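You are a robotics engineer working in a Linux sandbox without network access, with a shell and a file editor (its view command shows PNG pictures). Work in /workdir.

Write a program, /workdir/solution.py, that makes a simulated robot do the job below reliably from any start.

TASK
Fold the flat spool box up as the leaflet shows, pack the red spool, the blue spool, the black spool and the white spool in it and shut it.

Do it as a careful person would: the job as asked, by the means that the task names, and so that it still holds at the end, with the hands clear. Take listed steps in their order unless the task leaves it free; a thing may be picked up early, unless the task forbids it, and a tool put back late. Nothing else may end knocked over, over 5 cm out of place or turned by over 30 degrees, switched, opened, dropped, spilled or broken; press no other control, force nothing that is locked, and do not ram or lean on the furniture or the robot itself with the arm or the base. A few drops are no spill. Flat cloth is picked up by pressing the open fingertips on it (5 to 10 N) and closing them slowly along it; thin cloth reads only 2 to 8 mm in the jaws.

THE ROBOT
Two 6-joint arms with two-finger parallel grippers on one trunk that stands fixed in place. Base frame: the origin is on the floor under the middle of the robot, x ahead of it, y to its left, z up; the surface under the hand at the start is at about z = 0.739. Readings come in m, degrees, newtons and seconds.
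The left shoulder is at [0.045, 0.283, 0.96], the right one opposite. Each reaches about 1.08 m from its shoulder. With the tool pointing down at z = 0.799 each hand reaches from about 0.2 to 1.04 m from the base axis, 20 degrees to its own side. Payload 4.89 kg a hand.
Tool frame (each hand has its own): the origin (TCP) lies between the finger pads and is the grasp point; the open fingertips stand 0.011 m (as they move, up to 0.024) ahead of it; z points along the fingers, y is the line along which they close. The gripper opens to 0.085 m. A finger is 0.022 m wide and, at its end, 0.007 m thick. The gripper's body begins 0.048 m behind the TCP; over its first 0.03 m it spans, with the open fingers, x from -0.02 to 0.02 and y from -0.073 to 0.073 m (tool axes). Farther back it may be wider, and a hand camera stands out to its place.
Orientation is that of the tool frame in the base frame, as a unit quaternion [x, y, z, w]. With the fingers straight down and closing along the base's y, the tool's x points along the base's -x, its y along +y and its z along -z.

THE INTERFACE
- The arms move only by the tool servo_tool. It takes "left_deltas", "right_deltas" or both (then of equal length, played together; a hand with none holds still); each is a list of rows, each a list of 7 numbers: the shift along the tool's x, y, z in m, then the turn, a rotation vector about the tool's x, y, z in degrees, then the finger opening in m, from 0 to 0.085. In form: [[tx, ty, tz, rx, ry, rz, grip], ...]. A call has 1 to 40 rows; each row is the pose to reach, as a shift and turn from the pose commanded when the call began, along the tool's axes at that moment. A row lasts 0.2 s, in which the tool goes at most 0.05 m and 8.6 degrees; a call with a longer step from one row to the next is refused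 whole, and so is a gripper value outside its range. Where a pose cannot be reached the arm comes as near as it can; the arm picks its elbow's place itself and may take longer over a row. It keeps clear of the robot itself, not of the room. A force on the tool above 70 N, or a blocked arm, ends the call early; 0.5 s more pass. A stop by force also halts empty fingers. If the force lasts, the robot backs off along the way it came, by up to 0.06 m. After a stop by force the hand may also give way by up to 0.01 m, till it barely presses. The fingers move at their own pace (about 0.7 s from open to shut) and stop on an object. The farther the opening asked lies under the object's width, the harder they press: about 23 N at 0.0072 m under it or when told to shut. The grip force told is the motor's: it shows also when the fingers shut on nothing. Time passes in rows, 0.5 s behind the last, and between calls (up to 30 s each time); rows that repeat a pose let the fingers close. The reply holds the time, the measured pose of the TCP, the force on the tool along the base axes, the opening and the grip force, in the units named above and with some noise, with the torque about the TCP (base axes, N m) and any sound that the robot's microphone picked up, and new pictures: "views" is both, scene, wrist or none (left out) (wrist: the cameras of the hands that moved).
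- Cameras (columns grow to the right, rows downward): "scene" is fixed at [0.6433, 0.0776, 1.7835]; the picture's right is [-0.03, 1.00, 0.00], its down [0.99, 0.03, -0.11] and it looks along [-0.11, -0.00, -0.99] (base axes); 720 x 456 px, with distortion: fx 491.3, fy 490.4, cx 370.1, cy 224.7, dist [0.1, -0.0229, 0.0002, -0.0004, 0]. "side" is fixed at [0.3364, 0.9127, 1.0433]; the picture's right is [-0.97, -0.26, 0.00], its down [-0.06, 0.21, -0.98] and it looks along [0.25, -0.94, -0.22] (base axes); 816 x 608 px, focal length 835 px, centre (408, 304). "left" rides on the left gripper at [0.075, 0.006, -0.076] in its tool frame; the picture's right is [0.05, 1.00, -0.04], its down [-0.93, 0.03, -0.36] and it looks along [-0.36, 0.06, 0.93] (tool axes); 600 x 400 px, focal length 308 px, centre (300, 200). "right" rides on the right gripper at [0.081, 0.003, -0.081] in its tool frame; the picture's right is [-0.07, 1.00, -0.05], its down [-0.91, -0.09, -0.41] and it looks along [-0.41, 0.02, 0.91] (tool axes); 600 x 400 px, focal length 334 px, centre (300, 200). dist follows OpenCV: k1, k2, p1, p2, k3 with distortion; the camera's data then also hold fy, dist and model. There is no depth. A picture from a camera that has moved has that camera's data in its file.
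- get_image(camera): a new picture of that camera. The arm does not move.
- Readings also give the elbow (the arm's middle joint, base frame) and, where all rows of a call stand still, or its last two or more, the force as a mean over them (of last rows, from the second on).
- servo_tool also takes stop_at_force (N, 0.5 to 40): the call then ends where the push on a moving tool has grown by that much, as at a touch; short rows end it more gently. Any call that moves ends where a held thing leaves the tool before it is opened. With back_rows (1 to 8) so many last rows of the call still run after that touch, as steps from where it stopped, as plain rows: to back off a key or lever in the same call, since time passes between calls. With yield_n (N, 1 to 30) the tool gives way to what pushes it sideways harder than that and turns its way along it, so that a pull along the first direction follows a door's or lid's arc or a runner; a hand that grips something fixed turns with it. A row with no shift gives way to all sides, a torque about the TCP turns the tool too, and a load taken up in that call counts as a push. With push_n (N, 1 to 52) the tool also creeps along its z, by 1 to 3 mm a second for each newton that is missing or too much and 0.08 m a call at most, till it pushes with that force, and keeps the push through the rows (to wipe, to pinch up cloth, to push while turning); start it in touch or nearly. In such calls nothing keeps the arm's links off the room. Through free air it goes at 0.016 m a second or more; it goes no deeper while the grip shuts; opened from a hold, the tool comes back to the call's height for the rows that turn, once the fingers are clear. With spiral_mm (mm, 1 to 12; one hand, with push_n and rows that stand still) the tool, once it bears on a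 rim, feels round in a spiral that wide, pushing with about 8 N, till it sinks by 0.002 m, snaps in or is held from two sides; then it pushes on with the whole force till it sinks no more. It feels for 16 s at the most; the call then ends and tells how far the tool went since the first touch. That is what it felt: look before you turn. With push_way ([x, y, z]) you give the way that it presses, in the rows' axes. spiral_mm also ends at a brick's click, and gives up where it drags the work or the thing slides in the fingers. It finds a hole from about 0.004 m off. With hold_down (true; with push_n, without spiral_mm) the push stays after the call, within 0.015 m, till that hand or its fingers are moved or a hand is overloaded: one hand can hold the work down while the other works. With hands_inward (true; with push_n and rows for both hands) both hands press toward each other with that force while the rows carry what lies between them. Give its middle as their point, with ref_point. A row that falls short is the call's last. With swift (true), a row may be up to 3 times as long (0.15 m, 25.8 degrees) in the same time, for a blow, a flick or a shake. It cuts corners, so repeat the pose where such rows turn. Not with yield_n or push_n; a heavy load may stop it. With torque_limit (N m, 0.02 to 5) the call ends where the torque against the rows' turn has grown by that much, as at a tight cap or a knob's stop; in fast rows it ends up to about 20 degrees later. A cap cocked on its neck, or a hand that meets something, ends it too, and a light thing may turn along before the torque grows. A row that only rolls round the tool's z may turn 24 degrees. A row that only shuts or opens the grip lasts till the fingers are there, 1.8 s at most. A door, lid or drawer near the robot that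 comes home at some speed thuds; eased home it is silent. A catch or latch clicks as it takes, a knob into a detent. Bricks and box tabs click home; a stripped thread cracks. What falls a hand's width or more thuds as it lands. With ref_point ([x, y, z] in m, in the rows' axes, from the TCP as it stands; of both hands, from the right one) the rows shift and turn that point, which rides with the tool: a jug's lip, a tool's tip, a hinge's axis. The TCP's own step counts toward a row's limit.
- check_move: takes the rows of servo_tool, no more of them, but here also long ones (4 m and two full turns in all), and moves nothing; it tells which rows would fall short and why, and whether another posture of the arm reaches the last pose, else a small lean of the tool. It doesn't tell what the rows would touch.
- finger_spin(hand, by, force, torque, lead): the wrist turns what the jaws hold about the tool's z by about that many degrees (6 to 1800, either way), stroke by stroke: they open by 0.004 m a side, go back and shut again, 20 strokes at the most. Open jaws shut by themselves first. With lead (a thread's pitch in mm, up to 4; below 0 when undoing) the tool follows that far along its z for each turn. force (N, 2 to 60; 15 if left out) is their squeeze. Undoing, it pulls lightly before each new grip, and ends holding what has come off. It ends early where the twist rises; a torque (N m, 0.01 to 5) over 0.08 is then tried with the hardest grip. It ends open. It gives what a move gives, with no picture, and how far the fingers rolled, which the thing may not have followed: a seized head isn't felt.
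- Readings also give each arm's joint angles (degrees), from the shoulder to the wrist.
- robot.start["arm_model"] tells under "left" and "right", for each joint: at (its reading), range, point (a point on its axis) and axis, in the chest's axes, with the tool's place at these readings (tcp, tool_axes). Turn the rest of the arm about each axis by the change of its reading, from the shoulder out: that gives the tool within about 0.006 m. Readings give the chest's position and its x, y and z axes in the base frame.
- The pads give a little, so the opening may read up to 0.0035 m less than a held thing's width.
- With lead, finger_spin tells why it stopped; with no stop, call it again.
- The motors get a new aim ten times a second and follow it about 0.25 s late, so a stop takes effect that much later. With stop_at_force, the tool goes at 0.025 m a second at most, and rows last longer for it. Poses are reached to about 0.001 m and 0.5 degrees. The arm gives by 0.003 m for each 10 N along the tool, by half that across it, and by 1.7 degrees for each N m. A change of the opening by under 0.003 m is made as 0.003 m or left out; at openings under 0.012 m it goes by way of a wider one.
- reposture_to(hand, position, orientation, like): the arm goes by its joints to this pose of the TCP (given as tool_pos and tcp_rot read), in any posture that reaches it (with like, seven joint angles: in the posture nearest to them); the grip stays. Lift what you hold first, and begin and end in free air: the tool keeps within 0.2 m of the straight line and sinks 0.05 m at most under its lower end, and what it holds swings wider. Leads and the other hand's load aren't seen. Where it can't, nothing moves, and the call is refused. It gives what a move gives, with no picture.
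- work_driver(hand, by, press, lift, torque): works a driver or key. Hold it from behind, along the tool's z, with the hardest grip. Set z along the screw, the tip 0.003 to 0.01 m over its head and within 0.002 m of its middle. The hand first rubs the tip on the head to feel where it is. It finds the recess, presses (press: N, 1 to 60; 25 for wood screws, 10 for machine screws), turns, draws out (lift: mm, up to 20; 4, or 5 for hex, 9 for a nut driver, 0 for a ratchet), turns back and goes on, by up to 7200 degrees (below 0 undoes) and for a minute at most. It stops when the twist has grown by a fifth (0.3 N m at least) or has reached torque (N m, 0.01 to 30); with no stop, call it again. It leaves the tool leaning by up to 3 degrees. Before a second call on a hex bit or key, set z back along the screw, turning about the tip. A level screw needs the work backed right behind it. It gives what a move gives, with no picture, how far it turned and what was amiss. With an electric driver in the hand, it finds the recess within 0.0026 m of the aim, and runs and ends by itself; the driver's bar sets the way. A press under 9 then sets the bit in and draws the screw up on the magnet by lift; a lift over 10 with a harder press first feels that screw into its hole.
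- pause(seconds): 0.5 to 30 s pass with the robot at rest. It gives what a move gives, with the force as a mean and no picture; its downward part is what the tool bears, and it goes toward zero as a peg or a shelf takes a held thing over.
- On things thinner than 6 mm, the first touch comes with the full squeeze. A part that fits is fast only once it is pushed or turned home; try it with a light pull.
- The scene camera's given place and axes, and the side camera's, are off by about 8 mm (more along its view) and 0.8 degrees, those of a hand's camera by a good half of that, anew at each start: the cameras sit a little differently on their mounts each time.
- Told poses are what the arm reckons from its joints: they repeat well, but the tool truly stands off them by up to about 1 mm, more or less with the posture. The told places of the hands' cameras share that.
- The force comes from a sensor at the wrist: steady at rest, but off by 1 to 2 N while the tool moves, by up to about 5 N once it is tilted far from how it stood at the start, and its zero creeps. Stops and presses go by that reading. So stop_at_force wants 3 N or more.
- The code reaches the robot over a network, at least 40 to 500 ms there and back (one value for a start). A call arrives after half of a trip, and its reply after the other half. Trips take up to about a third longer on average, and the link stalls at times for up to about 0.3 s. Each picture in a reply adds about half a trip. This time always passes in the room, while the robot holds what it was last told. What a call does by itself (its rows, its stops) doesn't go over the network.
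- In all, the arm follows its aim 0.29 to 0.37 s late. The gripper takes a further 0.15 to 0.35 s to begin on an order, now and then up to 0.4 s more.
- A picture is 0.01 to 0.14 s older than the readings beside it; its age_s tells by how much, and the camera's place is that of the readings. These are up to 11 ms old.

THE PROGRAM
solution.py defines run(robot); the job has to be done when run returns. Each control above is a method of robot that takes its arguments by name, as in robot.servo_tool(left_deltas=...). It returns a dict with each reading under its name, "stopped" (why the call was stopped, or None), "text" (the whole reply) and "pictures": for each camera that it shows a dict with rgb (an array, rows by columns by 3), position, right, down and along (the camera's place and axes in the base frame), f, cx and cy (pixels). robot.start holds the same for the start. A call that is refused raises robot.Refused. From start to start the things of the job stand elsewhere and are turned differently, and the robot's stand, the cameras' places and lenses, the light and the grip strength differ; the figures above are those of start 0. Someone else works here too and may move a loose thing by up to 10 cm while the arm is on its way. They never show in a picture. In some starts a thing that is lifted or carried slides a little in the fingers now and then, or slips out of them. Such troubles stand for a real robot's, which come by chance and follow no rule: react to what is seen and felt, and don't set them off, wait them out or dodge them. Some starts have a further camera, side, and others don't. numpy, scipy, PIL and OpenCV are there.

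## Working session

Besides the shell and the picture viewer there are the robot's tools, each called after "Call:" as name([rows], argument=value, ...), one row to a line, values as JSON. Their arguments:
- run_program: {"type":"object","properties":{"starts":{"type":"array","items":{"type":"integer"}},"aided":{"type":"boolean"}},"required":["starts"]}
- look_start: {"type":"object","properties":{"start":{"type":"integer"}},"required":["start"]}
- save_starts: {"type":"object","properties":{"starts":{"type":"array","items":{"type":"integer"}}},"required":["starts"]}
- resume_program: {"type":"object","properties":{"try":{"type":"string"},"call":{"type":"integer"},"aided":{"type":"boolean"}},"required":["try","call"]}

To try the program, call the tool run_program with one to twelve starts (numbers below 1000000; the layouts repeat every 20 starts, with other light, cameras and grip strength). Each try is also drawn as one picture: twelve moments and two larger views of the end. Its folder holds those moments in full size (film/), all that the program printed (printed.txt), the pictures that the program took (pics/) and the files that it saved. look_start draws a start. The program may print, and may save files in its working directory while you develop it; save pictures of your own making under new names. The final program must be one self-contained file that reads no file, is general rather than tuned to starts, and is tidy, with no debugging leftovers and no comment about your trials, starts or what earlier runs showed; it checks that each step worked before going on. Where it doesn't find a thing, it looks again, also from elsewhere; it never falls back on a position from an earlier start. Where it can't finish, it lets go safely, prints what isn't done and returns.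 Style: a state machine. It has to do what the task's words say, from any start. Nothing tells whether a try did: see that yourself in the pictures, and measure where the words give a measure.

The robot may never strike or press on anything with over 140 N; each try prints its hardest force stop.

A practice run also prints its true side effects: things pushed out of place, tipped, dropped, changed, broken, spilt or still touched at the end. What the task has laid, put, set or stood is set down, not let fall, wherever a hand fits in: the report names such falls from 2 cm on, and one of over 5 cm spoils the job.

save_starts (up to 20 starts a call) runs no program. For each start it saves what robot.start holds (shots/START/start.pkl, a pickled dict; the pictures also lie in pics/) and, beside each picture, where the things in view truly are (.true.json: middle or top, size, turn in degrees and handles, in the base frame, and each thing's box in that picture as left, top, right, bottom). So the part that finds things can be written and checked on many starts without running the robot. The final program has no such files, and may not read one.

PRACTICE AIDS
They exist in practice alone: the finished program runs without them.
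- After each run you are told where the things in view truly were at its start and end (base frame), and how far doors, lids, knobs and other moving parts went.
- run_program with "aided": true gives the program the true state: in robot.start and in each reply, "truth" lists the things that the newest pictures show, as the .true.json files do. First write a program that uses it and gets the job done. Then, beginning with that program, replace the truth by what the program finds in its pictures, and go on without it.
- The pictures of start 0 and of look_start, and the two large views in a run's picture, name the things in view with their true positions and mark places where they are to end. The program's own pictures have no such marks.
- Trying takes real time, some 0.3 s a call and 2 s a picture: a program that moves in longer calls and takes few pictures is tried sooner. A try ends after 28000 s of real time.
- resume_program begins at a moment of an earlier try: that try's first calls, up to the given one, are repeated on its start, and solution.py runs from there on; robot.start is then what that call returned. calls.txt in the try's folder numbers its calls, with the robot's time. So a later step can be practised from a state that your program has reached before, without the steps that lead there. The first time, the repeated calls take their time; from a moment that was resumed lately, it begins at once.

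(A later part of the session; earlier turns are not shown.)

Call:
run_program(starts=[110,111,112,113,114,115,116,117,118,119,120])

```text
start 110: the program ran to its end; ended at 795 s after 312 calls; force stops 0; side effects: none; picture: runs/047_start110/film.png
truly, at the start (base frame, m): flat spool box middle [0.605, -0.076, 0.745], turned 4.0 degrees; red spool middle [0.582, 0.312, 0.755], turned -46.0 degrees; flat spool box inside top [0.605, -0.074, 0.747], turned 4.0 degrees; blue spool middle [0.504, -0.378, 0.755], turned -70.0 degrees; black spool middle [0.702, -0.356, 0.755], turned -160.0 degrees; white spool middle [0.849, 0.16, 0.755], turned -143.0 degrees; flat spool box lid middle [0.589, 0.131, 0.745], turned to 0.0 degrees (shut 90.0, open 0.0); flat spool box left lid wing middle [0.497, 0.126, 0.745], turned to 0.0 degrees (shut 90.0, open 0.0); flat spool box lid flap middle [0.582, 0.227, 0.745], turned to 0.0 degrees (shut 90.0, open 0.0); flat spool box back wall middle [0.597, 0.03, 0.745], turned to -0.0 degrees (shut 90.0, open 0.0); flat spool box left back ear middle [0.497, 0.021, 0.745], turned to 0.0 degrees (shut 90.0, open 0.0); flat spool box right lid wing middle [0.68, 0.14, 0.745], turned to 0.0 degrees (shut 90.0, open 0.0); flat spool box inner wall middle [0.617, -0.227, 0.745], turned to 0.0 degrees (shut 90.0, open 0.0); flat spool box right back ear middle [0.698, 0.037, 0.745], turned to 0.0 degrees (shut 90.0, open 0.0); flat spool box wall top middle [0.615, -0.205, 0.745], turned to 0.0 degrees (shut 90.0, open 0.0); flat spool box left front ear middle [0.513, -0.191, 0.745], turned to 0.0 degrees (shut 90.0, open 0.0)
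truly, at the end (base frame, m): flat spool box middle [0.607, -0.069, 0.745], turned -1.0 degrees; red spool middle [0.574, -0.032, 0.758], turned -91.0 degrees; flat spool box inside top [0.607, -0.068, 0.747], turned -1.0 degrees; blue spool middle [0.644, -0.035, 0.758], turned -26.0 degrees; black spool middle [0.574, -0.101, 0.758], turned -115.0 degrees; white spool middle [0.643, -0.103, 0.758], turned 171.0 degrees
truly, parts that move: flat spool box lid turns from 90 (shut) to 0 (open) degrees: 0 at the start, 0 to 90.3 on the way, 90.3 at the end; flat spool box left lid wing turns from 90 (shut) to 0 (open) degrees: 0 at the start, 0 to 99.7 on the way, 87.1 at the end; flat spool box lid flap turns from 90 (shut) to 0 (open) degrees: 0 at the start, 0 to 154.6 on the way, 92.2 at the end; flat spool box back wall turns from 90 (shut) to 0 (open) degrees: -0 at the start, -0 to 90.6 on the way, 90.6 at the end; flat spool box left back ear turns from 90 (shut) to 0 (open) degrees: 0 at the start, -44.2 to 143.4 on the way, 90 at the end; flat spool box right lid wing turns from 90 (shut) to 0 (open) degrees: 0 at the start, 0 to 99.5 on the way, 86.9 at the end; flat spool box inner wall turns from 90 (shut) to 0 (open) degrees: 0 at the start, 0 to 99.5 on the way, 87.7 at the end; flat spool box right back ear turns from 90 (shut) to 0 (open) degrees: 0 at the start, -16.6 to 142.6 on the way, 90 at the end
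The box is folded, packed and shut.

start 111: the program ran to its end; ended at 868 s after 351 calls; force stops 0; side effects: none; picture: runs/047_start111/film.png
truly, at the start (base frame, m): flat spool box middle [0.61, 0.093, 0.745], turned 6.0 degrees; red spool middle [0.812, 0.125, 0.757], turned -21.0 degrees; flat spool box inside top [0.61, 0.094, 0.747], turned 6.0 degrees; blue spool middle [0.754, -0.163, 0.757], turned 177.0 degrees; black spool middle [0.829, 0.429, 0.757], turned 22.0 degrees; white spool middle [0.815, 0.254, 0.757], turned -63.0 degrees; flat spool box lid flap middle [0.576, 0.395, 0.745], turned to 0.0 degrees (shut 90.0, open 0.0); flat spool box lid middle [0.587, 0.299, 0.745], turned to 0.0 degrees (shut 90.0, open 0.0); flat spool box left front ear middle [0.522, -0.025, 0.745], turned to 0.0 degrees (shut 90.0, open 0.0); flat spool box inner wall middle [0.627, -0.058, 0.745], turned to 0.0 degrees (shut 90.0, open 0.0); flat spool box wall top middle [0.625, -0.036, 0.745], turned to 0.0 degrees (shut 90.0, open 0.0); flat spool box front wall middle [0.622, -0.013, 0.745], turned to -0.0 degrees (shut 90.0, open 0.0); flat spool box left lid wing middle [0.496, 0.291, 0.745], turned to 0.0 degrees (shut 90.0, open 0.0); flat spool box right lid wing middle [0.678, 0.312, 0.745], turned to 0.0 degrees (shut 90.0, open 0.0); flat spool box left side middle [0.51, 0.081, 0.745], turned to 0.0 degrees (shut 90.0, open 0.0); flat spool box right front ear middle [0.723, -0.003, 0.745], turned to 0.0 degrees (shut 90.0, open 0.0)
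truly, at the end (base frame, m): flat spool box middle [0.657, -0.069, 0.745], turned -1.0 degrees; red spool middle [0.624, -0.033, 0.76], turned -67.0 degrees; flat spool box inside top [0.657, -0.067, 0.747], turned -1.0 degrees; blue spool middle [0.694, -0.034, 0.76], turned -139.0 degrees; black spool middle [0.625, -0.101, 0.76], turned 66.0 degrees; white spool middle [0.692, -0.105, 0.76], turned -110.0 degrees
truly, parts that move: flat spool box lid flap turns from 90 (shut) to 0 (open) degrees: 0 at the start, 0 to 153.8 on the way, 91.7 at the end; flat spool box lid turns from 90 (shut) to 0 (open) degrees: 0 at the start, -1.9 to 89.7 on the way, 89.7 at the end; flat spool box left front ear turns from 90 (shut) to 0 (open) degrees: 0 at the start, -33.5 to 141.3 on the way, 89.5 at the end; flat spool box inner wall turns from 90 (shut) to 0 (open) degrees: 0 at the start, 0 to 109.3 on the way, 90.9 at the end; flat spool box wall top turns from 90 (shut) to 0 (open) degrees: 0 at the start, 0 to 96.7 on the way, 88 at the end; flat spool box front wall turns from 90 (shut) to 0 (open) degrees: -0 at the start, -0 to 91.3 on the way, 89.2 at the end; flat spool box left lid wing turns from 90 (shut) to 0 (open) degrees: 0 at the start, 0 to 100 on the way, 86.9 at the end; flat spool box right lid wing turns from 90 (shut) to 0 (open) degrees: 0 at the start, 0 to 99.4 on the way, 86.9 at the end
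The box is folded, packed and shut.

start 112: the program ran to its end; ended at 813 s after 340 calls; force stops 0; side effects: none; picture: runs/047_start112/film.png
truly, at the start (base frame, m): flat spool box middle [0.635, 0.108, 0.737], turned -9.0 degrees; red spool middle [0.616, -0.148, 0.747], turned -87.0 degrees; flat spool box inside top [0.635, 0.11, 0.739], turned -9.0 degrees; blue spool middle [0.889, 0.515, 0.747], turned 79.0 degrees; black spool middle [0.684, -0.114, 0.747], turned -88.0 degrees; white spool middle [0.693, 0.461, 0.747], turned 106.0 degrees; flat spool box left lid wing middle [0.576, 0.329, 0.737], turned to 0.0 degrees (shut 90.0, open 0.0); flat spool box lid middle [0.666, 0.313, 0.737], turned to 0.0 degrees (shut 90.0, open 0.0); flat spool box lid flap middle [0.681, 0.408, 0.737], turned to 0.0 degrees (shut 90.0, open 0.0); flat spool box left back ear middle [0.551, 0.227, 0.737], turned to 0.0 degrees (shut 90.0, open 0.0); flat spool box back wall middle [0.651, 0.213, 0.737], turned to -0.0 degrees (shut 90.0, open 0.0); flat spool box right lid wing middle [0.758, 0.301, 0.737], turned to 0.0 degrees (shut 90.0, open 0.0); flat spool box right back ear middle [0.751, 0.197, 0.737], turned to 0.0 degrees (shut 90.0, open 0.0); flat spool box inner wall middle [0.612, -0.042, 0.737], turned to 0.0 degrees (shut 90.0, open 0.0); flat spool box wall top middle [0.615, -0.02, 0.737], turned to 0.0 degrees (shut 90.0, open 0.0); flat spool box left front ear middle [0.519, 0.017, 0.737], turned to 0.0 degrees (shut 90.0, open 0.0)
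truly, at the end (base frame, m): flat spool box middle [0.677, -0.07, 0.737], turned -1.0 degrees; red spool middle [0.645, -0.034, 0.75], turned -132.0 degrees; flat spool box inside top [0.677, -0.069, 0.739], turned -1.0 degrees; blue spool middle [0.713, -0.034, 0.75], turned 124.0 degrees; black spool middle [0.644, -0.103, 0.75], turned -43.0 degrees; white spool middle [0.713, -0.105, 0.75], turned 60.0 degrees
truly, parts that move: flat spool box left lid wing turns from 90 (shut) to 0 (open) degrees: 0 at the start, 0 to 99.7 on the way, 86.9 at the end; flat spool box lid turns from 90 (shut) to 0 (open) degrees: 0 at the start, 0 to 90.6 on the way, 90.6 at the end; flat spool box lid flap turns from 90 (shut) to 0 (open) degrees: 0 at the start, 0 to 154.1 on the way, 91.9 at the end; flat spool box left back ear turns from 90 (shut) to 0 (open) degrees: 0 at the start, -27.9 to 146 on the way, 90 at the end; flat spool box back wall turns from 90 (shut) to 0 (open) degrees: -0 at the start, -0 to 90.6 on the way, 90.6 at the end; flat spool box right lid wing turns from 90 (shut) to 0 (open) degrees: 0 at the start, 0 to 99.8 on the way, 86.9 at the end; flat spool box right back ear turns from 90 (shut) to 0 (open) degrees: 0 at the start, -24.6 to 142.1 on the way, 90 at the end; flat spool box inner wall turns from 90 (shut) to 0 (open) degrees: 0 at the start, 0 to 109.3 on the way, 90 at the end
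The box is folded, packed and shut.

start 113: the program ran to its end; ended at 831 s after 321 calls; force stops 0; side effects: none; picture: runs/047_start113/film.png
truly, at the start (base frame, m): flat spool box middle [0.67, -0.162, 0.745], turned -25.0 degrees; red spool middle [0.679, -0.461, 0.755], turned 28.0 degrees; flat spool box inside top [0.671, -0.161, 0.747], turned -25.0 degrees; blue spool middle [0.652, 0.231, 0.755], turned -129.0 degrees; black spool middle [0.774, -0.382, 0.755], turned 77.0 degrees; white spool middle [0.744, 0.435, 0.755], turned -34.0 degrees; flat spool box inner wall middle [0.606, -0.3, 0.745], turned to 0.0 degrees (shut 90.0, open 0.0); flat spool box wall top middle [0.615, -0.279, 0.745], turned to 0.0 degrees (shut 90.0, open 0.0); flat spool box left front ear middle [0.533, -0.217, 0.745], turned to 0.0 degrees (shut 90.0, open 0.0); flat spool box front wall middle [0.625, -0.259, 0.745], turned to -0.0 degrees (shut 90.0, open 0.0); flat spool box left lid wing middle [0.676, 0.067, 0.745], turned to 0.0 degrees (shut 90.0, open 0.0); flat spool box left back ear middle [0.624, -0.024, 0.745], turned to 0.0 degrees (shut 90.0, open 0.0); flat spool box right front ear middle [0.716, -0.302, 0.745], turned to 0.0 degrees (shut 90.0, open 0.0); flat spool box left side middle [0.579, -0.119, 0.745], turned to 0.0 degrees (shut 90.0, open 0.0); flat spool box lid middle [0.758, 0.025, 0.745], turned to 0.0 degrees (shut 90.0, open 0.0); flat spool box lid flap middle [0.799, 0.113, 0.745], turned to 0.0 degrees (shut 90.0, open 0.0)
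truly, at the end (base frame, m): flat spool box middle [0.676, -0.07, 0.745], turned -1.0 degrees; red spool middle [0.642, -0.033, 0.758], turned -18.0 degrees; flat spool box inside top [0.676, -0.068, 0.747], turned -1.0 degrees; blue spool middle [0.713, -0.034, 0.758], turned -84.0 degrees; black spool middle [0.642, -0.102, 0.758], turned 121.0 degrees; white spool middle [0.712, -0.104, 0.758], turned -81.0 degrees
truly, parts that move: flat spool box inner wall turns from 90 (shut) to 0 (open) degrees: 0 at the start, 0 to 109.4 on the way, 90.7 at the end; flat spool box wall top turns from 90 (shut) to 0 (open) degrees: 0 at the start, 0 to 98 on the way, 88.3 at the end; flat spool box left front ear turns from 90 (shut) to 0 (open) degrees: 0 at the start, -34.3 to 142.1 on the way, 89.5 at the end; flat spool box front wall turns from 90 (shut) to 0 (open) degrees: -0 at the start, -0 to 91.3 on the way, 89.2 at the end; flat spool box left lid wing turns from 90 (shut) to 0 (open) degrees: 0 at the start, 0 to 100 on the way, 86.9 at the end; flat spool box left back ear turns from 90 (shut) to 0 (open) degrees: 0 at the start, -34.3 to 145.6 on the way, 90 at the end; flat spool box right front ear turns from 90 (shut) to 0 (open) degrees: 0 at the start, -21.4 to 141.9 on the way, 89.5 at the end; flat spool box left side turns from 90 (shut) to 0 (open) degrees: 0 at the start, 0 to 147.8 on the way, 89 at the end
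The box is folded, packed and shut.

start 114: the program ran to its end; ended at 868 s after 320 calls; force stops 0; side effects: none; picture: runs/047_start114/film.png
truly, at the start (base frame, m): flat spool box middle [0.742, -0.183, 0.744], turned 5.0 degrees; red spool middle [0.571, -0.437, 0.754], turned 85.0 degrees; flat spool box inside top [0.742, -0.182, 0.746], turned 5.0 degrees; blue spool middle [0.711, 0.199, 0.754], turned -52.0 degrees; black spool middle [0.7, -0.451, 0.754], turned 74.0 degrees; white spool middle [0.613, 0.112, 0.754], turned -10.0 degrees; flat spool box left front ear middle [0.65, -0.299, 0.744], turned to 0.0 degrees (shut 90.0, open 0.0); flat spool box left side middle [0.641, -0.192, 0.744], turned to 0.0 degrees (shut 90.0, open 0.0); flat spool box inner wall middle [0.755, -0.334, 0.744], turned to 0.0 degrees (shut 90.0, open 0.0); flat spool box wall top middle [0.753, -0.312, 0.744], turned to 0.0 degrees (shut 90.0, open 0.0); flat spool box front wall middle [0.751, -0.289, 0.744], turned to -0.0 degrees (shut 90.0, open 0.0); flat spool box left lid wing middle [0.632, 0.018, 0.744], turned to 0.0 degrees (shut 90.0, open 0.0); flat spool box left back ear middle [0.632, -0.087, 0.744], turned to 0.0 degrees (shut 90.0, open 0.0); flat spool box lid middle [0.724, 0.023, 0.744], turned to 0.0 degrees (shut 90.0, open 0.0); flat spool box lid flap middle [0.716, 0.119, 0.744], turned to 0.0 degrees (shut 90.0, open 0.0); flat spool box right front ear middle [0.851, -0.282, 0.744], turned to 0.0 degrees (shut 90.0, open 0.0)
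truly, at the end (base frame, m): flat spool box middle [0.697, -0.069, 0.744], turned -1.0 degrees; red spool middle [0.664, -0.032, 0.757], turned 38.0 degrees; flat spool box inside top [0.697, -0.068, 0.746], turned -1.0 degrees; blue spool middle [0.735, -0.033, 0.757], turned -24.0 degrees; black spool middle [0.664, -0.1, 0.757], turned 118.0 degrees; white spool middle [0.732, -0.104, 0.757], turned -55.0 degrees
truly, parts that move: flat spool box left front ear turns from 90 (shut) to 0 (open) degrees: 0 at the start, -40.6 to 143.2 on the way, 89.5 at the end; flat spool box left side turns from 90 (shut) to 0 (open) degrees: 0 at the start, 0 to 149.3 on the way, 89.5 at the end; flat spool box inner wall turns from 90 (shut) to 0 (open) degrees: 0 at the start, 0 to 101.4 on the way, 87.3 at the end; flat spool box wall top turns from 90 (shut) to 0 (open) degrees: 0 at the start, 0 to 98.5 on the way, 91.6 at the end; flat spool box front wall turns from 90 (shut) to 0 (open) degrees: -0 at the start, -0 to 91.1 on the way, 89.2 at the end; flat spool box left lid wing turns from 90 (shut) to 0 (open) degrees: 0 at the start, -0.1 to 99.6 on the way, 87 at the end; flat spool box left back ear turns from 90 (shut) to 0 (open) degrees: 0 at the start, -40.5 to 144.3 on the way, 90 at the end; flat spool box lid turns from 90 (shut) to 0 (open) degrees: 0 at the start, 0 to 90.3 on the way, 90.3 at the end
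The box is folded, packed and shut.

start 115: the program ran to its end; ended at 1201 s after 578 calls; force stops 0; side effects: none; picture: runs/047_start115/film.png
truly, at the start (base frame, m): flat spool box middle [0.71, -0.219, 0.735], turned 6.0 degrees; red spool middle [0.691, 0.228, 0.747], turned -103.0 degrees; flat spool box inside top [0.71, -0.217, 0.737], turned 6.0 degrees; blue spool middle [0.526, -0.356, 0.747], turned 78.0 degrees; black spool middle [0.788, 0.211, 0.747], turned -39.0 degrees; white spool middle [0.727, -0.429, 0.747], turned -117.0 degrees; flat spool box left front ear middle [0.62, -0.336, 0.735], turned to 0.0 degrees (shut 90.0, open 0.0); flat spool box lid flap middle [0.679, 0.084, 0.735], turned to 0.0 degrees (shut 90.0, open 0.0); flat spool box left lid wing middle [0.597, -0.019, 0.735], turned to 0.0 degrees (shut 90.0, open 0.0); flat spool box left side middle [0.609, -0.229, 0.735], turned to 0.0 degrees (shut 90.0, open 0.0); flat spool box inner wall middle [0.725, -0.369, 0.735], turned to 0.0 degrees (shut 90.0, open 0.0); flat spool box wall top middle [0.723, -0.347, 0.735], turned to 0.0 degrees (shut 90.0, open 0.0); flat spool box lid middle [0.689, -0.012, 0.735], turned to 0.0 degrees (shut 90.0, open 0.0); flat spool box front wall middle [0.721, -0.324, 0.735], turned to -0.0 degrees (shut 90.0, open 0.0); flat spool box left back ear middle [0.599, -0.124, 0.735], turned to 0.0 degrees (shut 90.0, open 0.0); flat spool box right lid wing middle [0.78, 0.0, 0.735], turned to 0.0 degrees (shut 90.0, open 0.0)
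truly, at the end (base frame, m): flat spool box middle [0.668, -0.069, 0.735], turned -2.0 degrees; red spool middle [0.817, -0.443, 0.747], turned -102.0 degrees; flat spool box inside top [0.668, -0.067, 0.737], turned -2.0 degrees; blue spool middle [0.526, -0.356, 0.747], turned 78.0 degrees; black spool middle [0.592, -0.423, 0.747], turned -39.0 degrees; white spool middle [0.727, -0.429, 0.747], turned -117.0 degrees
truly, parts that move: flat spool box left front ear turns from 90 (shut) to 0 (open) degrees: 0 at the start, -27.9 to 143.6 on the way, 84.8 at the end; flat spool box lid flap turns from 90 (shut) to 0 (open) degrees: 0 at the start, 0 to 0 on the way, 0 at the end; flat spool box left lid wing turns from 90 (shut) to 0 (open) degrees: 0 at the start, 0 to 0 on the way, -0 at the end; flat spool box left side turns from 90 (shut) to 0 (open) degrees: 0 at the start, 0 to 146.2 on the way, 87.1 at the end; flat spool box inner wall turns from 90 (shut) to 0 (open) degrees: 0 at the start, 0 to 134.1 on the way, 79 at the end; flat spool box wall top turns from 90 (shut) to 0 (open) degrees: 0 at the start, -3.2 to 66.4 on the way, 28.3 at the end; flat spool box lid turns from 90 (shut) to 0 (open) degrees: 0 at the start, -0.1 to 0 on the way, -0 at the end; flat spool box front wall turns from 90 (shut) to 0 (open) degrees: -0 at the start, -0 to 91.5 on the way, 52.4 at the end
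While trying to roll the inner wall over and lock its tabs: the inner wall does not stay rolled over
While trying to roll the inner wall over and lock its tabs: the inner wall does not stay rolled over
While trying to roll the inner wall over and lock its tabs: the inner wall does not stay rolled over
While trying to roll the inner wall over and lock its tabs: the inner wall does not stay rolled over
Not done: roll the inner wall over and lock its tabs; fold the back ears in; raise the back wall; fold the lid's wings; fold the lid's flap; pack the spools; shut the lid

start 116: the program ran to its end; ended at 815 s after 321 calls; force stops 0; side effects: none; picture: runs/047_start116/film.png
truly, at the start (base frame, m): flat spool box middle [0.649, -0.092, 0.738], turned 32.0 degrees; red spool middle [0.552, -0.421, 0.748], turned 157.0 degrees; flat spool box inside top [0.648, -0.09, 0.739], turned 32.0 degrees; blue spool middle [0.504, 0.242, 0.748], turned 157.0 degrees; black spool middle [0.702, 0.29, 0.748], turned -68.0 degrees; white spool middle [0.714, -0.344, 0.748], turned 74.0 degrees; flat spool box inner wall middle [0.729, -0.221, 0.738], turned to 0.0 degrees (shut 90.0, open 0.0); flat spool box right lid wing middle [0.616, 0.135, 0.738], turned to 0.0 degrees (shut 90.0, open 0.0); flat spool box left front ear middle [0.62, -0.236, 0.738], turned to 0.0 degrees (shut 90.0, open 0.0); flat spool box wall top middle [0.717, -0.201, 0.738], turned to 0.0 degrees (shut 90.0, open 0.0); flat spool box lid middle [0.539, 0.084, 0.738], turned to 0.0 degrees (shut 90.0, open 0.0); flat spool box lid flap middle [0.488, 0.166, 0.738], turned to 0.0 degrees (shut 90.0, open 0.0); flat spool box front wall middle [0.705, -0.182, 0.738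], turned to -0.0 degrees (shut 90.0, open 0.0); flat spool box right back ear middle [0.679, 0.051, 0.738], turned to 0.0 degrees (shut 90.0, open 0.0); flat spool box back wall middle [0.593, -0.002, 0.738], turned to -0.0 degrees (shut 90.0, open 0.0); flat spool box left lid wing middle [0.46, 0.038, 0.738], turned to 0.0 degrees (shut 90.0, open 0.0)
truly, at the end (base frame, m): flat spool box middle [0.627, -0.068, 0.738], turned -2.0 degrees; red spool middle [0.595, -0.032, 0.751], turned 110.0 degrees; flat spool box inside top [0.627, -0.066, 0.739], turned -2.0 degrees; blue spool middle [0.664, -0.033, 0.751], turned -159.0 degrees; black spool middle [0.593, -0.1, 0.751], turned -24.0 degrees; white spool middle [0.661, -0.104, 0.751], turned 28.0 degrees
truly, parts that move: flat spool box inner wall turns from 90 (shut) to 0 (open) degrees: 0 at the start, 0 to 108.5 on the way, 88.7 at the end; flat spool box right lid wing turns from 90 (shut) to 0 (open) degrees: 0 at the start, 0 to 99.3 on the way, 86.9 at the end; flat spool box left front ear turns from 90 (shut) to 0 (open) degrees: 0 at the start, -46.3 to 142.9 on the way, 89.5 at the end; flat spool box wall top turns from 90 (shut) to 0 (open) degrees: 0 at the start, 0 to 98.4 on the way, 90.2 at the end; flat spool box lid turns from 90 (shut) to 0 (open) degrees: 0 at the start, -0.1 to 90.6 on the way, 90.6 at the end; flat spool box lid flap turns from 90 (shut) to 0 (open) degrees: 0 at the start, 0 to 153.3 on the way, 89.8 at the end; flat spool box front wall turns from 90 (shut) to 0 (open) degrees: -0 at the start, -0 to 91 on the way, 89.2 at the end; flat spool box right back ear turns from 90 (shut) to 0 (open) degrees: 0 at the start, -23.6 to 145.3 on the way, 90 at the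 end
The box is folded, packed and shut.

start 117: the program ran to its end; ended at 866 s after 328 calls; force stops 0; side effects: none; picture: runs/047_start117/film.png
truly, at the start (base frame, m): flat spool box middle [0.59, 0.014, 0.747], turned -31.0 degrees; red spool middle [0.508, -0.199, 0.757], turned 176.0 degrees; flat spool box inside top [0.591, 0.015, 0.748], turned -31.0 degrees; blue spool middle [0.845, 0.257, 0.757], turned -155.0 degrees; black spool middle [0.528, 0.299, 0.757], turned 144.0 degrees; white spool middle [0.741, -0.316, 0.757], turned -164.0 degrees; flat spool box inner wall middle [0.512, -0.116, 0.747], turned to 0.0 degrees (shut 90.0, open 0.0); flat spool box wall top middle [0.524, -0.097, 0.747], turned to 0.0 degrees (shut 90.0, open 0.0); flat spool box right front ear middle [0.621, -0.13, 0.747], turned to 0.0 degrees (shut 90.0, open 0.0); flat spool box front wall middle [0.535, -0.078, 0.747], turned to -0.0 degrees (shut 90.0, open 0.0); flat spool box left front ear middle [0.448, -0.027, 0.747], turned to 0.0 degrees (shut 90.0, open 0.0); flat spool box left lid wing middle [0.619, 0.241, 0.747], turned to 0.0 degrees (shut 90.0, open 0.0); flat spool box left back ear middle [0.557, 0.156, 0.747], turned to 0.0 degrees (shut 90.0, open 0.0); flat spool box right side middle [0.677, -0.038, 0.747], turned to 0.0 degrees (shut 90.0, open 0.0); flat spool box lid middle [0.696, 0.192, 0.747], turned to 0.0 degrees (shut 90.0, open 0.0); flat spool box back wall middle [0.644, 0.105, 0.747], turned to -0.0 degrees (shut 90.0, open 0.0)
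truly, at the end (base frame, m): flat spool box middle [0.628, -0.069, 0.747], turned -1.0 degrees; red spool middle [0.594, -0.033, 0.76], turned 100.0 degrees; flat spool box inside top [0.628, -0.067, 0.748], turned -1.0 degrees; blue spool middle [0.665, -0.033, 0.76], turned -83.0 degrees; black spool middle [0.596, -0.099, 0.76], turned -173.0 degrees; white spool middle [0.663, -0.104, 0.76], turned 151.0 degrees
truly, parts that move: flat spool box inner wall turns from 90 (shut) to 0 (open) degrees: 0 at the start, 0 to 109.2 on the way, 89.2 at the end; flat spool box wall top turns from 90 (shut) to 0 (open) degrees: 0 at the start, 0 to 98.5 on the way, 89.8 at the end; flat spool box right front ear turns from 90 (shut) to 0 (open) degrees: 0 at the start, -24.4 to 143.3 on the way, 89.5 at the end; flat spool box front wall turns from 90 (shut) to 0 (open) degrees: -0 at the start, -0 to 91 on the way, 89.2 at the end; flat spool box left front ear turns from 90 (shut) to 0 (open) degrees: 0 at the start, -36.9 to 143.6 on the way, 89.5 at the end; flat spool box left lid wing turns from 90 (shut) to 0 (open) degrees: 0 at the start, 0 to 99.8 on the way, 87 at the end; flat spool box left back ear turns from 90 (shut) to 0 (open) degrees: 0 at the start, -36.8 to 146.3 on the way, 90 at the end; flat spool box right side turns from 90 (shut) to 0 (open) degrees: 0 at the start, 0 to 144.6 on the way, 89 at the end
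The box is folded, packed and shut.

start 118: the program ran to its end; ended at 1009 s after 376 calls; force stops 0; side effects: none; picture: runs/047_start118/film.png
truly, at the start (base frame, m): flat spool box middle [0.753, -0.084, 0.75], turned 9.0 degrees; red spool middle [0.71, 0.438, 0.76], turned -96.0 degrees; flat spool box inside top [0.753, -0.082, 0.751], turned 9.0 degrees; blue spool middle [0.819, -0.326, 0.76], turned -122.0 degrees; black spool middle [0.815, 0.335, 0.76], turned 180.0 degrees; white spool middle [0.693, -0.355, 0.76], turned 53.0 degrees; flat spool box lid flap middle [0.708, 0.217, 0.75], turned to 0.0 degrees (shut 90.0, open 0.0); flat spool box left front ear middle [0.669, -0.205, 0.75], turned to 0.0 degrees (shut 90.0, open 0.0); flat spool box inner wall middle [0.775, -0.234, 0.75], turned to 0.0 degrees (shut 90.0, open 0.0); flat spool box wall top middle [0.772, -0.211, 0.75], turned to 0.0 degrees (shut 90.0, open 0.0); flat spool box front wall middle [0.769, -0.189, 0.75], turned to -0.0 degrees (shut 90.0, open 0.0); flat spool box left lid wing middle [0.631, 0.11, 0.75], turned to 0.0 degrees (shut 90.0, open 0.0); flat spool box lid middle [0.722, 0.121, 0.75], turned to 0.0 degrees (shut 90.0, open 0.0); flat spool box left side middle [0.653, -0.099, 0.75], turned to 0.0 degrees (shut 90.0, open 0.0); flat spool box right lid wing middle [0.813, 0.138, 0.75], turned to 0.0 degrees (shut 90.0, open 0.0); flat spool box right front ear middle [0.869, -0.175, 0.75], turned to 0.0 degrees (shut 90.0, open 0.0)
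truly, at the end (base frame, m): flat spool box middle [0.706, -0.069, 0.75], turned -1.0 degrees; red spool middle [0.671, -0.033, 0.763], turned -138.0 degrees; flat spool box inside top [0.706, -0.067, 0.751], turned -1.0 degrees; blue spool middle [0.743, -0.032, 0.763], turned -79.0 degrees; black spool middle [0.673, -0.1, 0.763], turned -137.0 degrees; white spool middle [0.741, -0.105, 0.763], turned 8.0 degrees
truly, parts that move: flat spool box lid flap turns from 90 (shut) to 0 (open) degrees: 0 at the start, 0 to 153.8 on the way, 91.8 at the end; flat spool box left front ear turns from 90 (shut) to 0 (open) degrees: 0 at the start, -27.8 to 141.6 on the way, 89.5 at the end; flat spool box inner wall turns from 90 (shut) to 0 (open) degrees: 0 at the start, 0 to 108.8 on the way, 94.9 at the end; flat spool box wall top turns from 90 (shut) to 0 (open) degrees: 0 at the start, 0 to 88.9 on the way, 83.9 at the end; flat spool box front wall turns from 90 (shut) to 0 (open) degrees: -0 at the start, -0 to 91.5 on the way, 89.2 at the end; flat spool box left lid wing turns from 90 (shut) to 0 (open) degrees: 0 at the start, 0 to 99.8 on the way, 86.9 at the end; flat spool box lid turns from 90 (shut) to 0 (open) degrees: 0 at the start, -0.1 to 90.3 on the way, 90.3 at the end; flat spool box left side turns from 90 (shut) to 0 (open) degrees: 0 at the start, 0 to 145.8 on the way, 89 at the end
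While trying to move the spools out of the way: the right hand fell short of its aim
The blue spool slipped out of the fingers.
The box is folded, packed and shut.

start 119: the program ran to its end; ended at 862 s after 345 calls; force stops 0; side effects: none; picture: runs/047_start119/film.png
truly, at the start (base frame, m): flat spool box middle [0.522, -0.145, 0.75], turned 5.0 degrees; red spool middle [0.576, 0.366, 0.761], turned -63.0 degrees; flat spool box inside top [0.522, -0.143, 0.752], turned 5.0 degrees; blue spool middle [0.514, -0.421, 0.761], turned 179.0 degrees; black spool middle [0.69, 0.256, 0.761], turned -26.0 degrees; white spool middle [0.65, -0.348, 0.761], turned -135.0 degrees; flat spool box right front ear middle [0.631, -0.244, 0.75], turned to 0.0 degrees (shut 90.0, open 0.0); flat spool box inner wall middle [0.534, -0.296, 0.75], turned to 0.0 degrees (shut 90.0, open 0.0); flat spool box wall top middle [0.532, -0.273, 0.75], turned to 0.0 degrees (shut 90.0, open 0.0); flat spool box front wall middle [0.53, -0.251, 0.75], turned to -0.0 degrees (shut 90.0, open 0.0); flat spool box lid flap middle [0.498, 0.158, 0.75], turned to 0.0 degrees (shut 90.0, open 0.0); leaflet middle [0.826, -0.121, 0.882], turned -93.0 degrees; flat spool box right side middle [0.623, -0.137, 0.75], turned to 0.0 degrees (shut 90.0, open 0.0); flat spool box lid middle [0.505, 0.062, 0.75], turned to 0.0 degrees (shut 90.0, open 0.0); flat spool box right lid wing middle [0.597, 0.072, 0.75], turned to 0.0 degrees (shut 90.0, open 0.0); flat spool box left front ear middle [0.43, -0.26, 0.75], turned to 0.0 degrees (shut 90.0, open 0.0)
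truly, at the end (base frame, m): flat spool box middle [0.546, -0.069, 0.75], turned -1.0 degrees; red spool middle [0.512, -0.033, 0.764], turned -108.0 degrees; flat spool box inside top [0.546, -0.068, 0.752], turned -1.0 degrees; blue spool middle [0.583, -0.033, 0.764], turned -136.0 degrees; black spool middle [0.513, -0.1, 0.764], turned 21.0 degrees; white spool middle [0.581, -0.105, 0.764], turned 180.0 degrees; flat spool box wall top middle [0.545, -0.153, 0.789], turned to 90.1 degrees (shut 90.0, open 0.0)
truly, parts that move: flat spool box right front ear turns from 90 (shut) to 0 (open) degrees: 0 at the start, -26 to 141.9 on the way, 89.5 at the end; flat spool box inner wall turns from 90 (shut) to 0 (open) degrees: 0 at the start, 0 to 108.7 on the way, 88.9 at the end; flat spool box wall top turns from 90 (shut) to 0 (open) degrees: 0 at the start, 0 to 98.5 on the way, 90.1 at the end; flat spool box front wall turns from 90 (shut) to 0 (open) degrees: -0 at the start, -0 to 91.1 on the way, 89.2 at the end; flat spool box lid flap turns from 90 (shut) to 0 (open) degrees: 0 at the start, 0 to 155.4 on the way, 92.6 at the end; flat spool box right side turns from 90 (shut) to 0 (open) degrees: 0 at the start, 0 to 145.2 on the way, 89 at the end; flat spool box lid turns from 90 (shut) to 0 (open) degrees: 0 at the start, -0.6 to 90.5 on the way, 90.5 at the end; flat spool box right lid wing turns from 90 (shut) to 0 (open) degrees: 0 at the start, 0 to 99.7 on the way, 86.9 at the end
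The black spool slipped out of the fingers.
The white spool slipped out of the fingers.
The box is folded, packed and shut.

start 120: the program ran to its end; ended at 851 s after 328 calls; force stops 0; side effects: none; picture: runs/047_start120/film.png
truly, at the start (base frame, m): flat spool box middle [0.633, 0.008, 0.741], turned -13.0 degrees; red spool middle [0.571, 0.399, 0.751], turned -99.0 degrees; flat spool box inside top [0.633, 0.01, 0.742], turned -13.0 degrees; blue spool middle [0.74, -0.238, 0.751], turned 87.0 degrees; black spool middle [0.503, 0.286, 0.751], turned -131.0 degrees; white spool middle [0.525, -0.241, 0.751], turned -79.0 degrees; flat spool box inner wall middle [0.598, -0.139, 0.741], turned to 0.0 degrees (shut 90.0, open 0.0); flat spool box right front ear middle [0.707, -0.119, 0.741], turned to 0.0 degrees (shut 90.0, open 0.0); flat spool box lid flap middle [0.702, 0.304, 0.741], turned to 0.0 degrees (shut 90.0, open 0.0); flat spool box wall top middle [0.603, -0.117, 0.741], turned to 0.0 degrees (shut 90.0, open 0.0); flat spool box left lid wing middle [0.592, 0.234, 0.741], turned to 0.0 degrees (shut 90.0, open 0.0); flat spool box front wall middle [0.609, -0.095, 0.741], turned to -0.0 degrees (shut 90.0, open 0.0); flat spool box lid middle [0.68, 0.21, 0.741], turned to 0.0 degrees (shut 90.0, open 0.0); flat spool box left front ear middle [0.51, -0.073, 0.741], turned to 0.0 degrees (shut 90.0, open 0.0); flat spool box left back ear middle [0.559, 0.134, 0.741], turned to 0.0 degrees (shut 90.0, open 0.0); flat spool box right side middle [0.732, -0.015, 0.741], turned to 0.0 degrees (shut 90.0, open 0.0)
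truly, at the end (base frame, m): flat spool box middle [0.626, -0.069, 0.741], turned -1.0 degrees; red spool middle [0.596, -0.036, 0.754], turned -145.0 degrees; flat spool box inside top [0.626, -0.068, 0.742], turned -1.0 degrees; blue spool middle [0.663, -0.032, 0.754], turned 129.0 degrees; black spool middle [0.595, -0.099, 0.754], turned -84.0 degrees; white spool middle [0.662, -0.104, 0.754], turned -124.0 degrees
truly, parts that move: flat spool box inner wall turns from 90 (shut) to 0 (open) degrees: 0 at the start, 0 to 109.5 on the way, 91.3 at the end; flat spool box right front ear turns from 90 (shut) to 0 (open) degrees: 0 at the start, -22.1 to 143.4 on the way, 89.5 at the end; flat spool box lid flap turns from 90 (shut) to 0 (open) degrees: 0 at the start, 0 to 154.9 on the way, 92.4 at the end; flat spool box wall top turns from 90 (shut) to 0 (open) degrees: 0 at the start, 0 to 98.4 on the way, 87.6 at the end; flat spool box left lid wing turns from 90 (shut) to 0 (open) degrees: 0 at the start, 0 to 99.9 on the way, 86.9 at the end; flat spool box front wall turns from 90 (shut) to 0 (open) degrees: -0 at the start, -0 to 91 on the way, 89.2 at the end; flat spool box lid turns from 90 (shut) to 0 (open) degrees: 0 at the start, -0.4 to 90.2 on the way, 90.2 at the end; flat spool box left front ear turns from 90 (shut) to 0 (open) degrees: 0 at the start, -37.7 to 141.9 on the way, 89.5 at the end
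The blue spool slipped out of the fingers.
The box is folded, packed and shut.
```

```bash
cd /workdir && awk '{printf "%s:%s%s ", $1, int($2), ($4=="servo_tool"?"":($4=="pause"?"P":"I"))}' runs/047_start115/calls.txt | cut -d' ' -f60-215; echo; ls runs/047_start115/pics/*.png | head -50 | xargs -n1 basename | sed 's/.png//' | tr '\n' ' '; cat runs/047_start115/pics/013_left.json | head -c 600
```

```text
60:121 61:123 62:125 63:131 64:133 65:135 66:136 67:140 68:140I 69:144 70:148 71:151 72:156 73:158 74:161 75:168 76:169 77:171 78:175 79:179 80:179I 81:179I 82:182 83:183 84:185 85:190 86:190I 87:194 88:195 89:197 90:199 91:201 92:206 93:206I 94:210 95:211 96:216 97:227P 98:230 99:234 100:234I 101:234I 102:239 103:240 104:242 105:244 106:246 107:251 108:251I 109:255 110:256 111:262 112:272P 113:275 114:279 115:280I 116:282 117:282I 118:284 119:288 120:297P 121:300 122:302 123:302I 124:303I 125:305 126:309 127:318P 128:320 129:323 130:323I 131:325 132:325I 133:327 134:329 135:331 136:333 137:336 138:339 139:339I 140:342 141:342 142:348 143:350 144:351 145:354 146:354I 147:354I 148:357 149:359 150:365 151:368 152:369 153:371 154:373 155:374 156:377 157:378 158:380 159:382 160:384 161:386 162:387 163:388 164:391 165:393 166:394 167:397 168:397I 169:400 170:403 171:407 172:409 173:411 174:413 175:415 176:417 177:418 178:420 179:422 180:423 181:425 182:427 183:428 184:429 185:431 186:432 187:435 188:437 189:439 190:441 191:441I 192:444 193:447 194:452 195:453 196:455 197:457 198:459 199:461 200:463 201:465 202:467 203:469 204:472 205:473 206:474 207:476 208:478 209:479 210:481 211:484 212:485 213:488 214:488I 215:491
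```

```bash
cd /workdir && P=runs/047_start115/pics; python3 - <<'E'
import cv2,numpy as np
P='runs/047_start115/pics/'
ims=[cv2.resize(cv2.imread(P+n+'_right.png')[80:380,130:430],None,fx=1.4,fy=1.4) for n in('165','172','180','204','229','324')]
cv2.imwrite('/tmp/m.png',np.vstack([np.hstack(ims[:3]),np.hstack(ims[3:])]))
E
for d in runs/04[23]_*; do echo $d $(sed -n '/== front_wall/,/== back_ears/p' $d/printed.txt | grep -o "look\|\(front\|rim\|inner\)=[^ ]*" | tr '\n' ' ' | sed 's/look/|/g'); done; for d in runs/039* runs/040*; do echo $d; grep -v '^\.\.\.' $d/printed.txt | cut -c1-130 | head -32; done
```

```text
runs/042_start13 | | rim=16 | front=44/46 rim=26/15 inner=-8/1 | rim=30/15 inner=-12/1 | front=90/89 rim=90/76 inner=90/102 | rim=90/83 inner=90/96
runs/042_start14
runs/042_start15
runs/042_start18
runs/042_start22 | | rim=16 | front=46/46 rim=22/14 inner=-7/1 | rim=25/14 inner=-11/1 | front=90/89 rim=90/77 inner=90/102 | rim=90/86 inner=90/93
runs/042_start25 | | rim=15 | front=40/45 rim=28/13 inner=-6/3 | rim=34/13 inner=-12/3 | front=91/89 rim=90/82 inner=90/97 |
runs/042_start28 | | rim=16 | front=42/45 rim=25/13 inner=-7/1 | rim=30/13 inner=-12/1 | front=90/89 rim=90/77 inner=90/102 | rim=90/84 inner=90/95
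runs/042_start31 | | rim=15 inner=2 | front=42/46 rim=25/14 inner=-4/1 | rim=31/14 inner=-11/1 | front=90/90 rim=90/75 inner=90/103 | rim=90/84 inner=90/95
runs/043_start13 | | rim=18 | front=44/46 rim=26/16 inner=-8/1 | rim=31/16 inner=-12/1 | front=90/89 rim=90/78 inner=90/101 | rim=90/83 inner=90/96
runs/043_start14 | | rim=16 | front=42/45 rim=26/14 inner=-7/1 | rim=32/14 inner=-13/1 | front=91/89 rim=90/77 inner=90/102 | rim=90/83 inner=90/96
runs/043_start15 | | rim=16 | front=43/46 rim=26/15 inner=-6/1 | rim=31/15 inner=-11/1 | front=90/89 rim=90/77 inner=90/102 | rim=90/86 inner=90/93
runs/043_start18 | | rim=17 | front=45/46 rim=22/12 inner=-8/1 | rim=25/12 inner=-11/1 | front=90/89 rim=90/80 inner=90/99 | rim=90/85 inner=90/94
runs/039_start11
== roll call 170 t 0
171 look sup[390, 226, 389, 'c0.81'] err[-0.9 -0.2 0. ] at[654.3 -70. -0.2] front=41/45 rim=28/14 inner=-8/1 side+=82/81 frontE+=8
172 r[ -0.9 -194.4 37.5] F[-0.1 0.5 -0.2] g34.6 > 44.6 14.0 1.3 83.5 85.5  
174 r[ 0.1 -117. 69.9] F[ 0. -1.2 0.6] g33.9 > 80.5 18.0 3.0 87.7 87.3  
176 r[ -0.2 -75.6 44.8] F[-0.8 0.1 6.5] g34.9 > 91.4 69.5 15.6 101.2 102.1  
178 r[ -0.3 -73.5 28.4] F[0.1 0.8 6. ] g35.8 > 90.8 76.4 46.3 95.2 95.2  
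180 r[ -0.4 -74. 22.5] F[ 1.1 -0.4 4.2] g28.2 > 90.7 89.6 42.4 92.6 93.6  
182 r[ -0.1 -75.6 19.7] F[-0.5 -3.1 6.4] g25.0 > 90.7 94.1 47.2 92.2 93.3  
184 r[ 0. -77.1 15.9] F[ 1.5 -1.3 6.3] g22.1 > 90.7 97.6 53.4 90.9 91.7  
186 r[ -0.4 -73.6 13.6] F[-1.6 -1.6 2.4] g30.1 > 89.1 95.5 46.1 90.6 91.0  
188 r[ 0.1 -73.5 5.4] F[ 2.5 -0.6 -1.4] g29.4 > 89.5 96.8 50.2 90.1 90.6 STOP 
190 r[ 0.2 -75.1 4.8] F[-1.4 -1.7 3. ] g26.2 > 89.5 97.2 55.8 89.5 89.5  
192 r[ 0.2 -76.1 4.6] F[0.2 1.9 2.1] g25.0 > 88.7 96.5 59.9 89.5 89.5  
194 r[ 0.1 -76.6 4.6] F[0.4 2.1 2.1] g24.0 > 88.8 93.2 64.6 89.4 89.4  
196 r[ 0.3 -78.1 4.8] F[-1.6 -2.1 1.1] g20.8 > 88.9 83.6 79.1 89.4 89.5  
198 r[ 0.3 -79.7 4.8] F[-0.6 -2. -0.2] g17.6 > 89.2 76.2 91.3 89.5 89.5  
200 r[ 0.4 -82.5 5.5] F[-0.9 -5.9 -2.7] g10.2 > 89.9 78.7 100.1 89.5 89.5  
202 r[ 0.2 -83.5 5.4] F[ 0.6 1.5 -5.3] g9.3 > 89.8 80.6 100.0 89.5 89.5  CLICKCLICK
204 r[ 0.3 -83.6 5.4] F[-2.9 -1.1 1.1] g9.3 > 90.0 80.6 100.0 89.5 89.5  
206 r[ 1.5 -83.6 2.6] F[-7.4 -2. 25.8] g9.3 > 90.1 80.7 100.0 89.6 89.6  
208 r[ 1.1 -83.7 3. ] F[ 0.5 0.6 -0.2] g20.5 > 89.3 80.7 98.1 89.5 89.5  
210 r[ -0.5 -83.2 50.6] F[ 0.2 0.3 -0.7] g20.5 > 89.3 80.7 98.1 89.5 89.5  
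213 look sup[309, 193, 190, 'c0.76'] err[-1.4 0.4 -0. ] at[654.8 -70.7 -0.2] front=90/89 rim=90/81 inner=90/98 side+=90/88 frontE+
214 look sup[310, 194, 192, 'c0.76'] err[-1.5 0.4 -0. ] at[655. -70.7 -0.2]
end 214 505.5
runs/040_start11
== roll call 170 t 0
171 look sup[198, 198, 187, 318, 'c0.82'] err[-0.8 -1.1 0. ] at[654.2 -69.2 -0.2] front=48/52 rim=55/36 inner=45/70 side+=86/85 fr
172 r[ -0. -112.4 89.8] F[ 0.3 -0.1 0.3] g55.0 > 52.2 35.7 69.9 84.7 85.5  
174 r[ 0.1 -112.3 43.1] F[0.6 0.1 0.4] g55.0 > 52.2 35.7 69.9 84.7 85.5  
176 r[ 0. -68.1 51.2] F[ 1.6 -3.7 -1.1] g56.0 > 87.8 35.7 69.9 89.2 89.2  
178 r[ 0.3 -75.8 44.7] F[ 1. -2. 1.] g34.6 > 88.6 35.5 69.9 89.3 89.3  
180 r[ -0.4 -72.9 33.2] F[-0.2 -2. -1. ] g34.6 > 88.5 39.2 76.3 89.3 89.4  
182 r[ 0.3 -75.1 26.6] F[-1. -0.1 1.2] g34.6 > 85.1 43.2 85.7 88.9 88.7  
184 r[ 0.7 -75.9 22.9] F[-0.6 -3.7 4.8] g25.6 > 90.7 46.0 93.4 91.0 93.1  
186 r[ 0.8 -76.9 19.1] F[ 1.5 -2.9 5. ] g24.0 > 90.7 47.4 99.1 91.1 92.6  
188 r[ 0.6 -78. 16. ] F[ 1.1 -3.2 5.6] g21.8 > 90.7 49.9 103.7 91.4 92.1  
190 r[ 0. -74.4 13.6] F[-0.4 -2.9 1.1] g29.4 > 89.5 47.9 95.9 89.5 90.6  
192 r[ 0.8 -74.1 5.5] F[ 0.3 -4.1 3.4] g30.1 > 89.7 46.4 95.8 89.7 91.0  
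194 r[ 0.5 -75.9 4.7] F[ 3.7 -4.3 1. ] g26.9 > 89.2 45.3 103.2 89.4 90.2  
196 r[ 0.5 -77.3 4.6] F[ 0.7 -3.8 1.4] g23.7 > 89.6 46.3 107.9 89.5 90.2  
198 r[ 0.4 -78.7 4.6] F[ 1. -3.3 1.4] g20.8 > 89.5 47.0 112.2 89.5 89.8  
200 r[ 0.3 -80.1 4.9] F[ 1.6 -3.8 -2.1] g17.6 > 89.7 48.4 116.2 89.5 89.5  
202 r[ -0.4 -81.5 6.3] F[ 0.4 -0.2 -0.5] g14.7 > 90.1 51.4 118.5 89.6 89.6 STOP 
204 r[ -0.6 -83.4 6.5] F[-0.9 -2.1 -1.1] g11.2 > 90.5 56.2 119.9 89.9 89.9  
206 r[ -0.2 -84.4 6.5] F[-0.5 -1.4 -0.8] g9.3 > 90.7 59.1 120.1 89.9 89.9  
208 r[ -0.2 -84.4 6.5] F[-2.5 -1.8 5. ] g9.3 > 90.6 59.7 119.6 90.0 90.0  
210 r[ -0.6 -83.9 6.6] F[0.3 2.8 1.2] g20.8 > 89.3 58.0 110.9 89.4 89.4  
212 r[ 0.2 -83.5 64. ] F[ 0.2 0.9 -0.5] g20.5 > 52.2 35.7 70.8 84.7 85.5  
215 look sup[191, 205, 194, 324, 'c0.82'] err[-0.6 -0.9 0. ] at[654. -69.4 -0.2] rim=58/36 inner=43/71 frontE+=90/86 frontE-=90
TROUBLE 215 the inner wall does not stay rolled over
end 215 553.8
```

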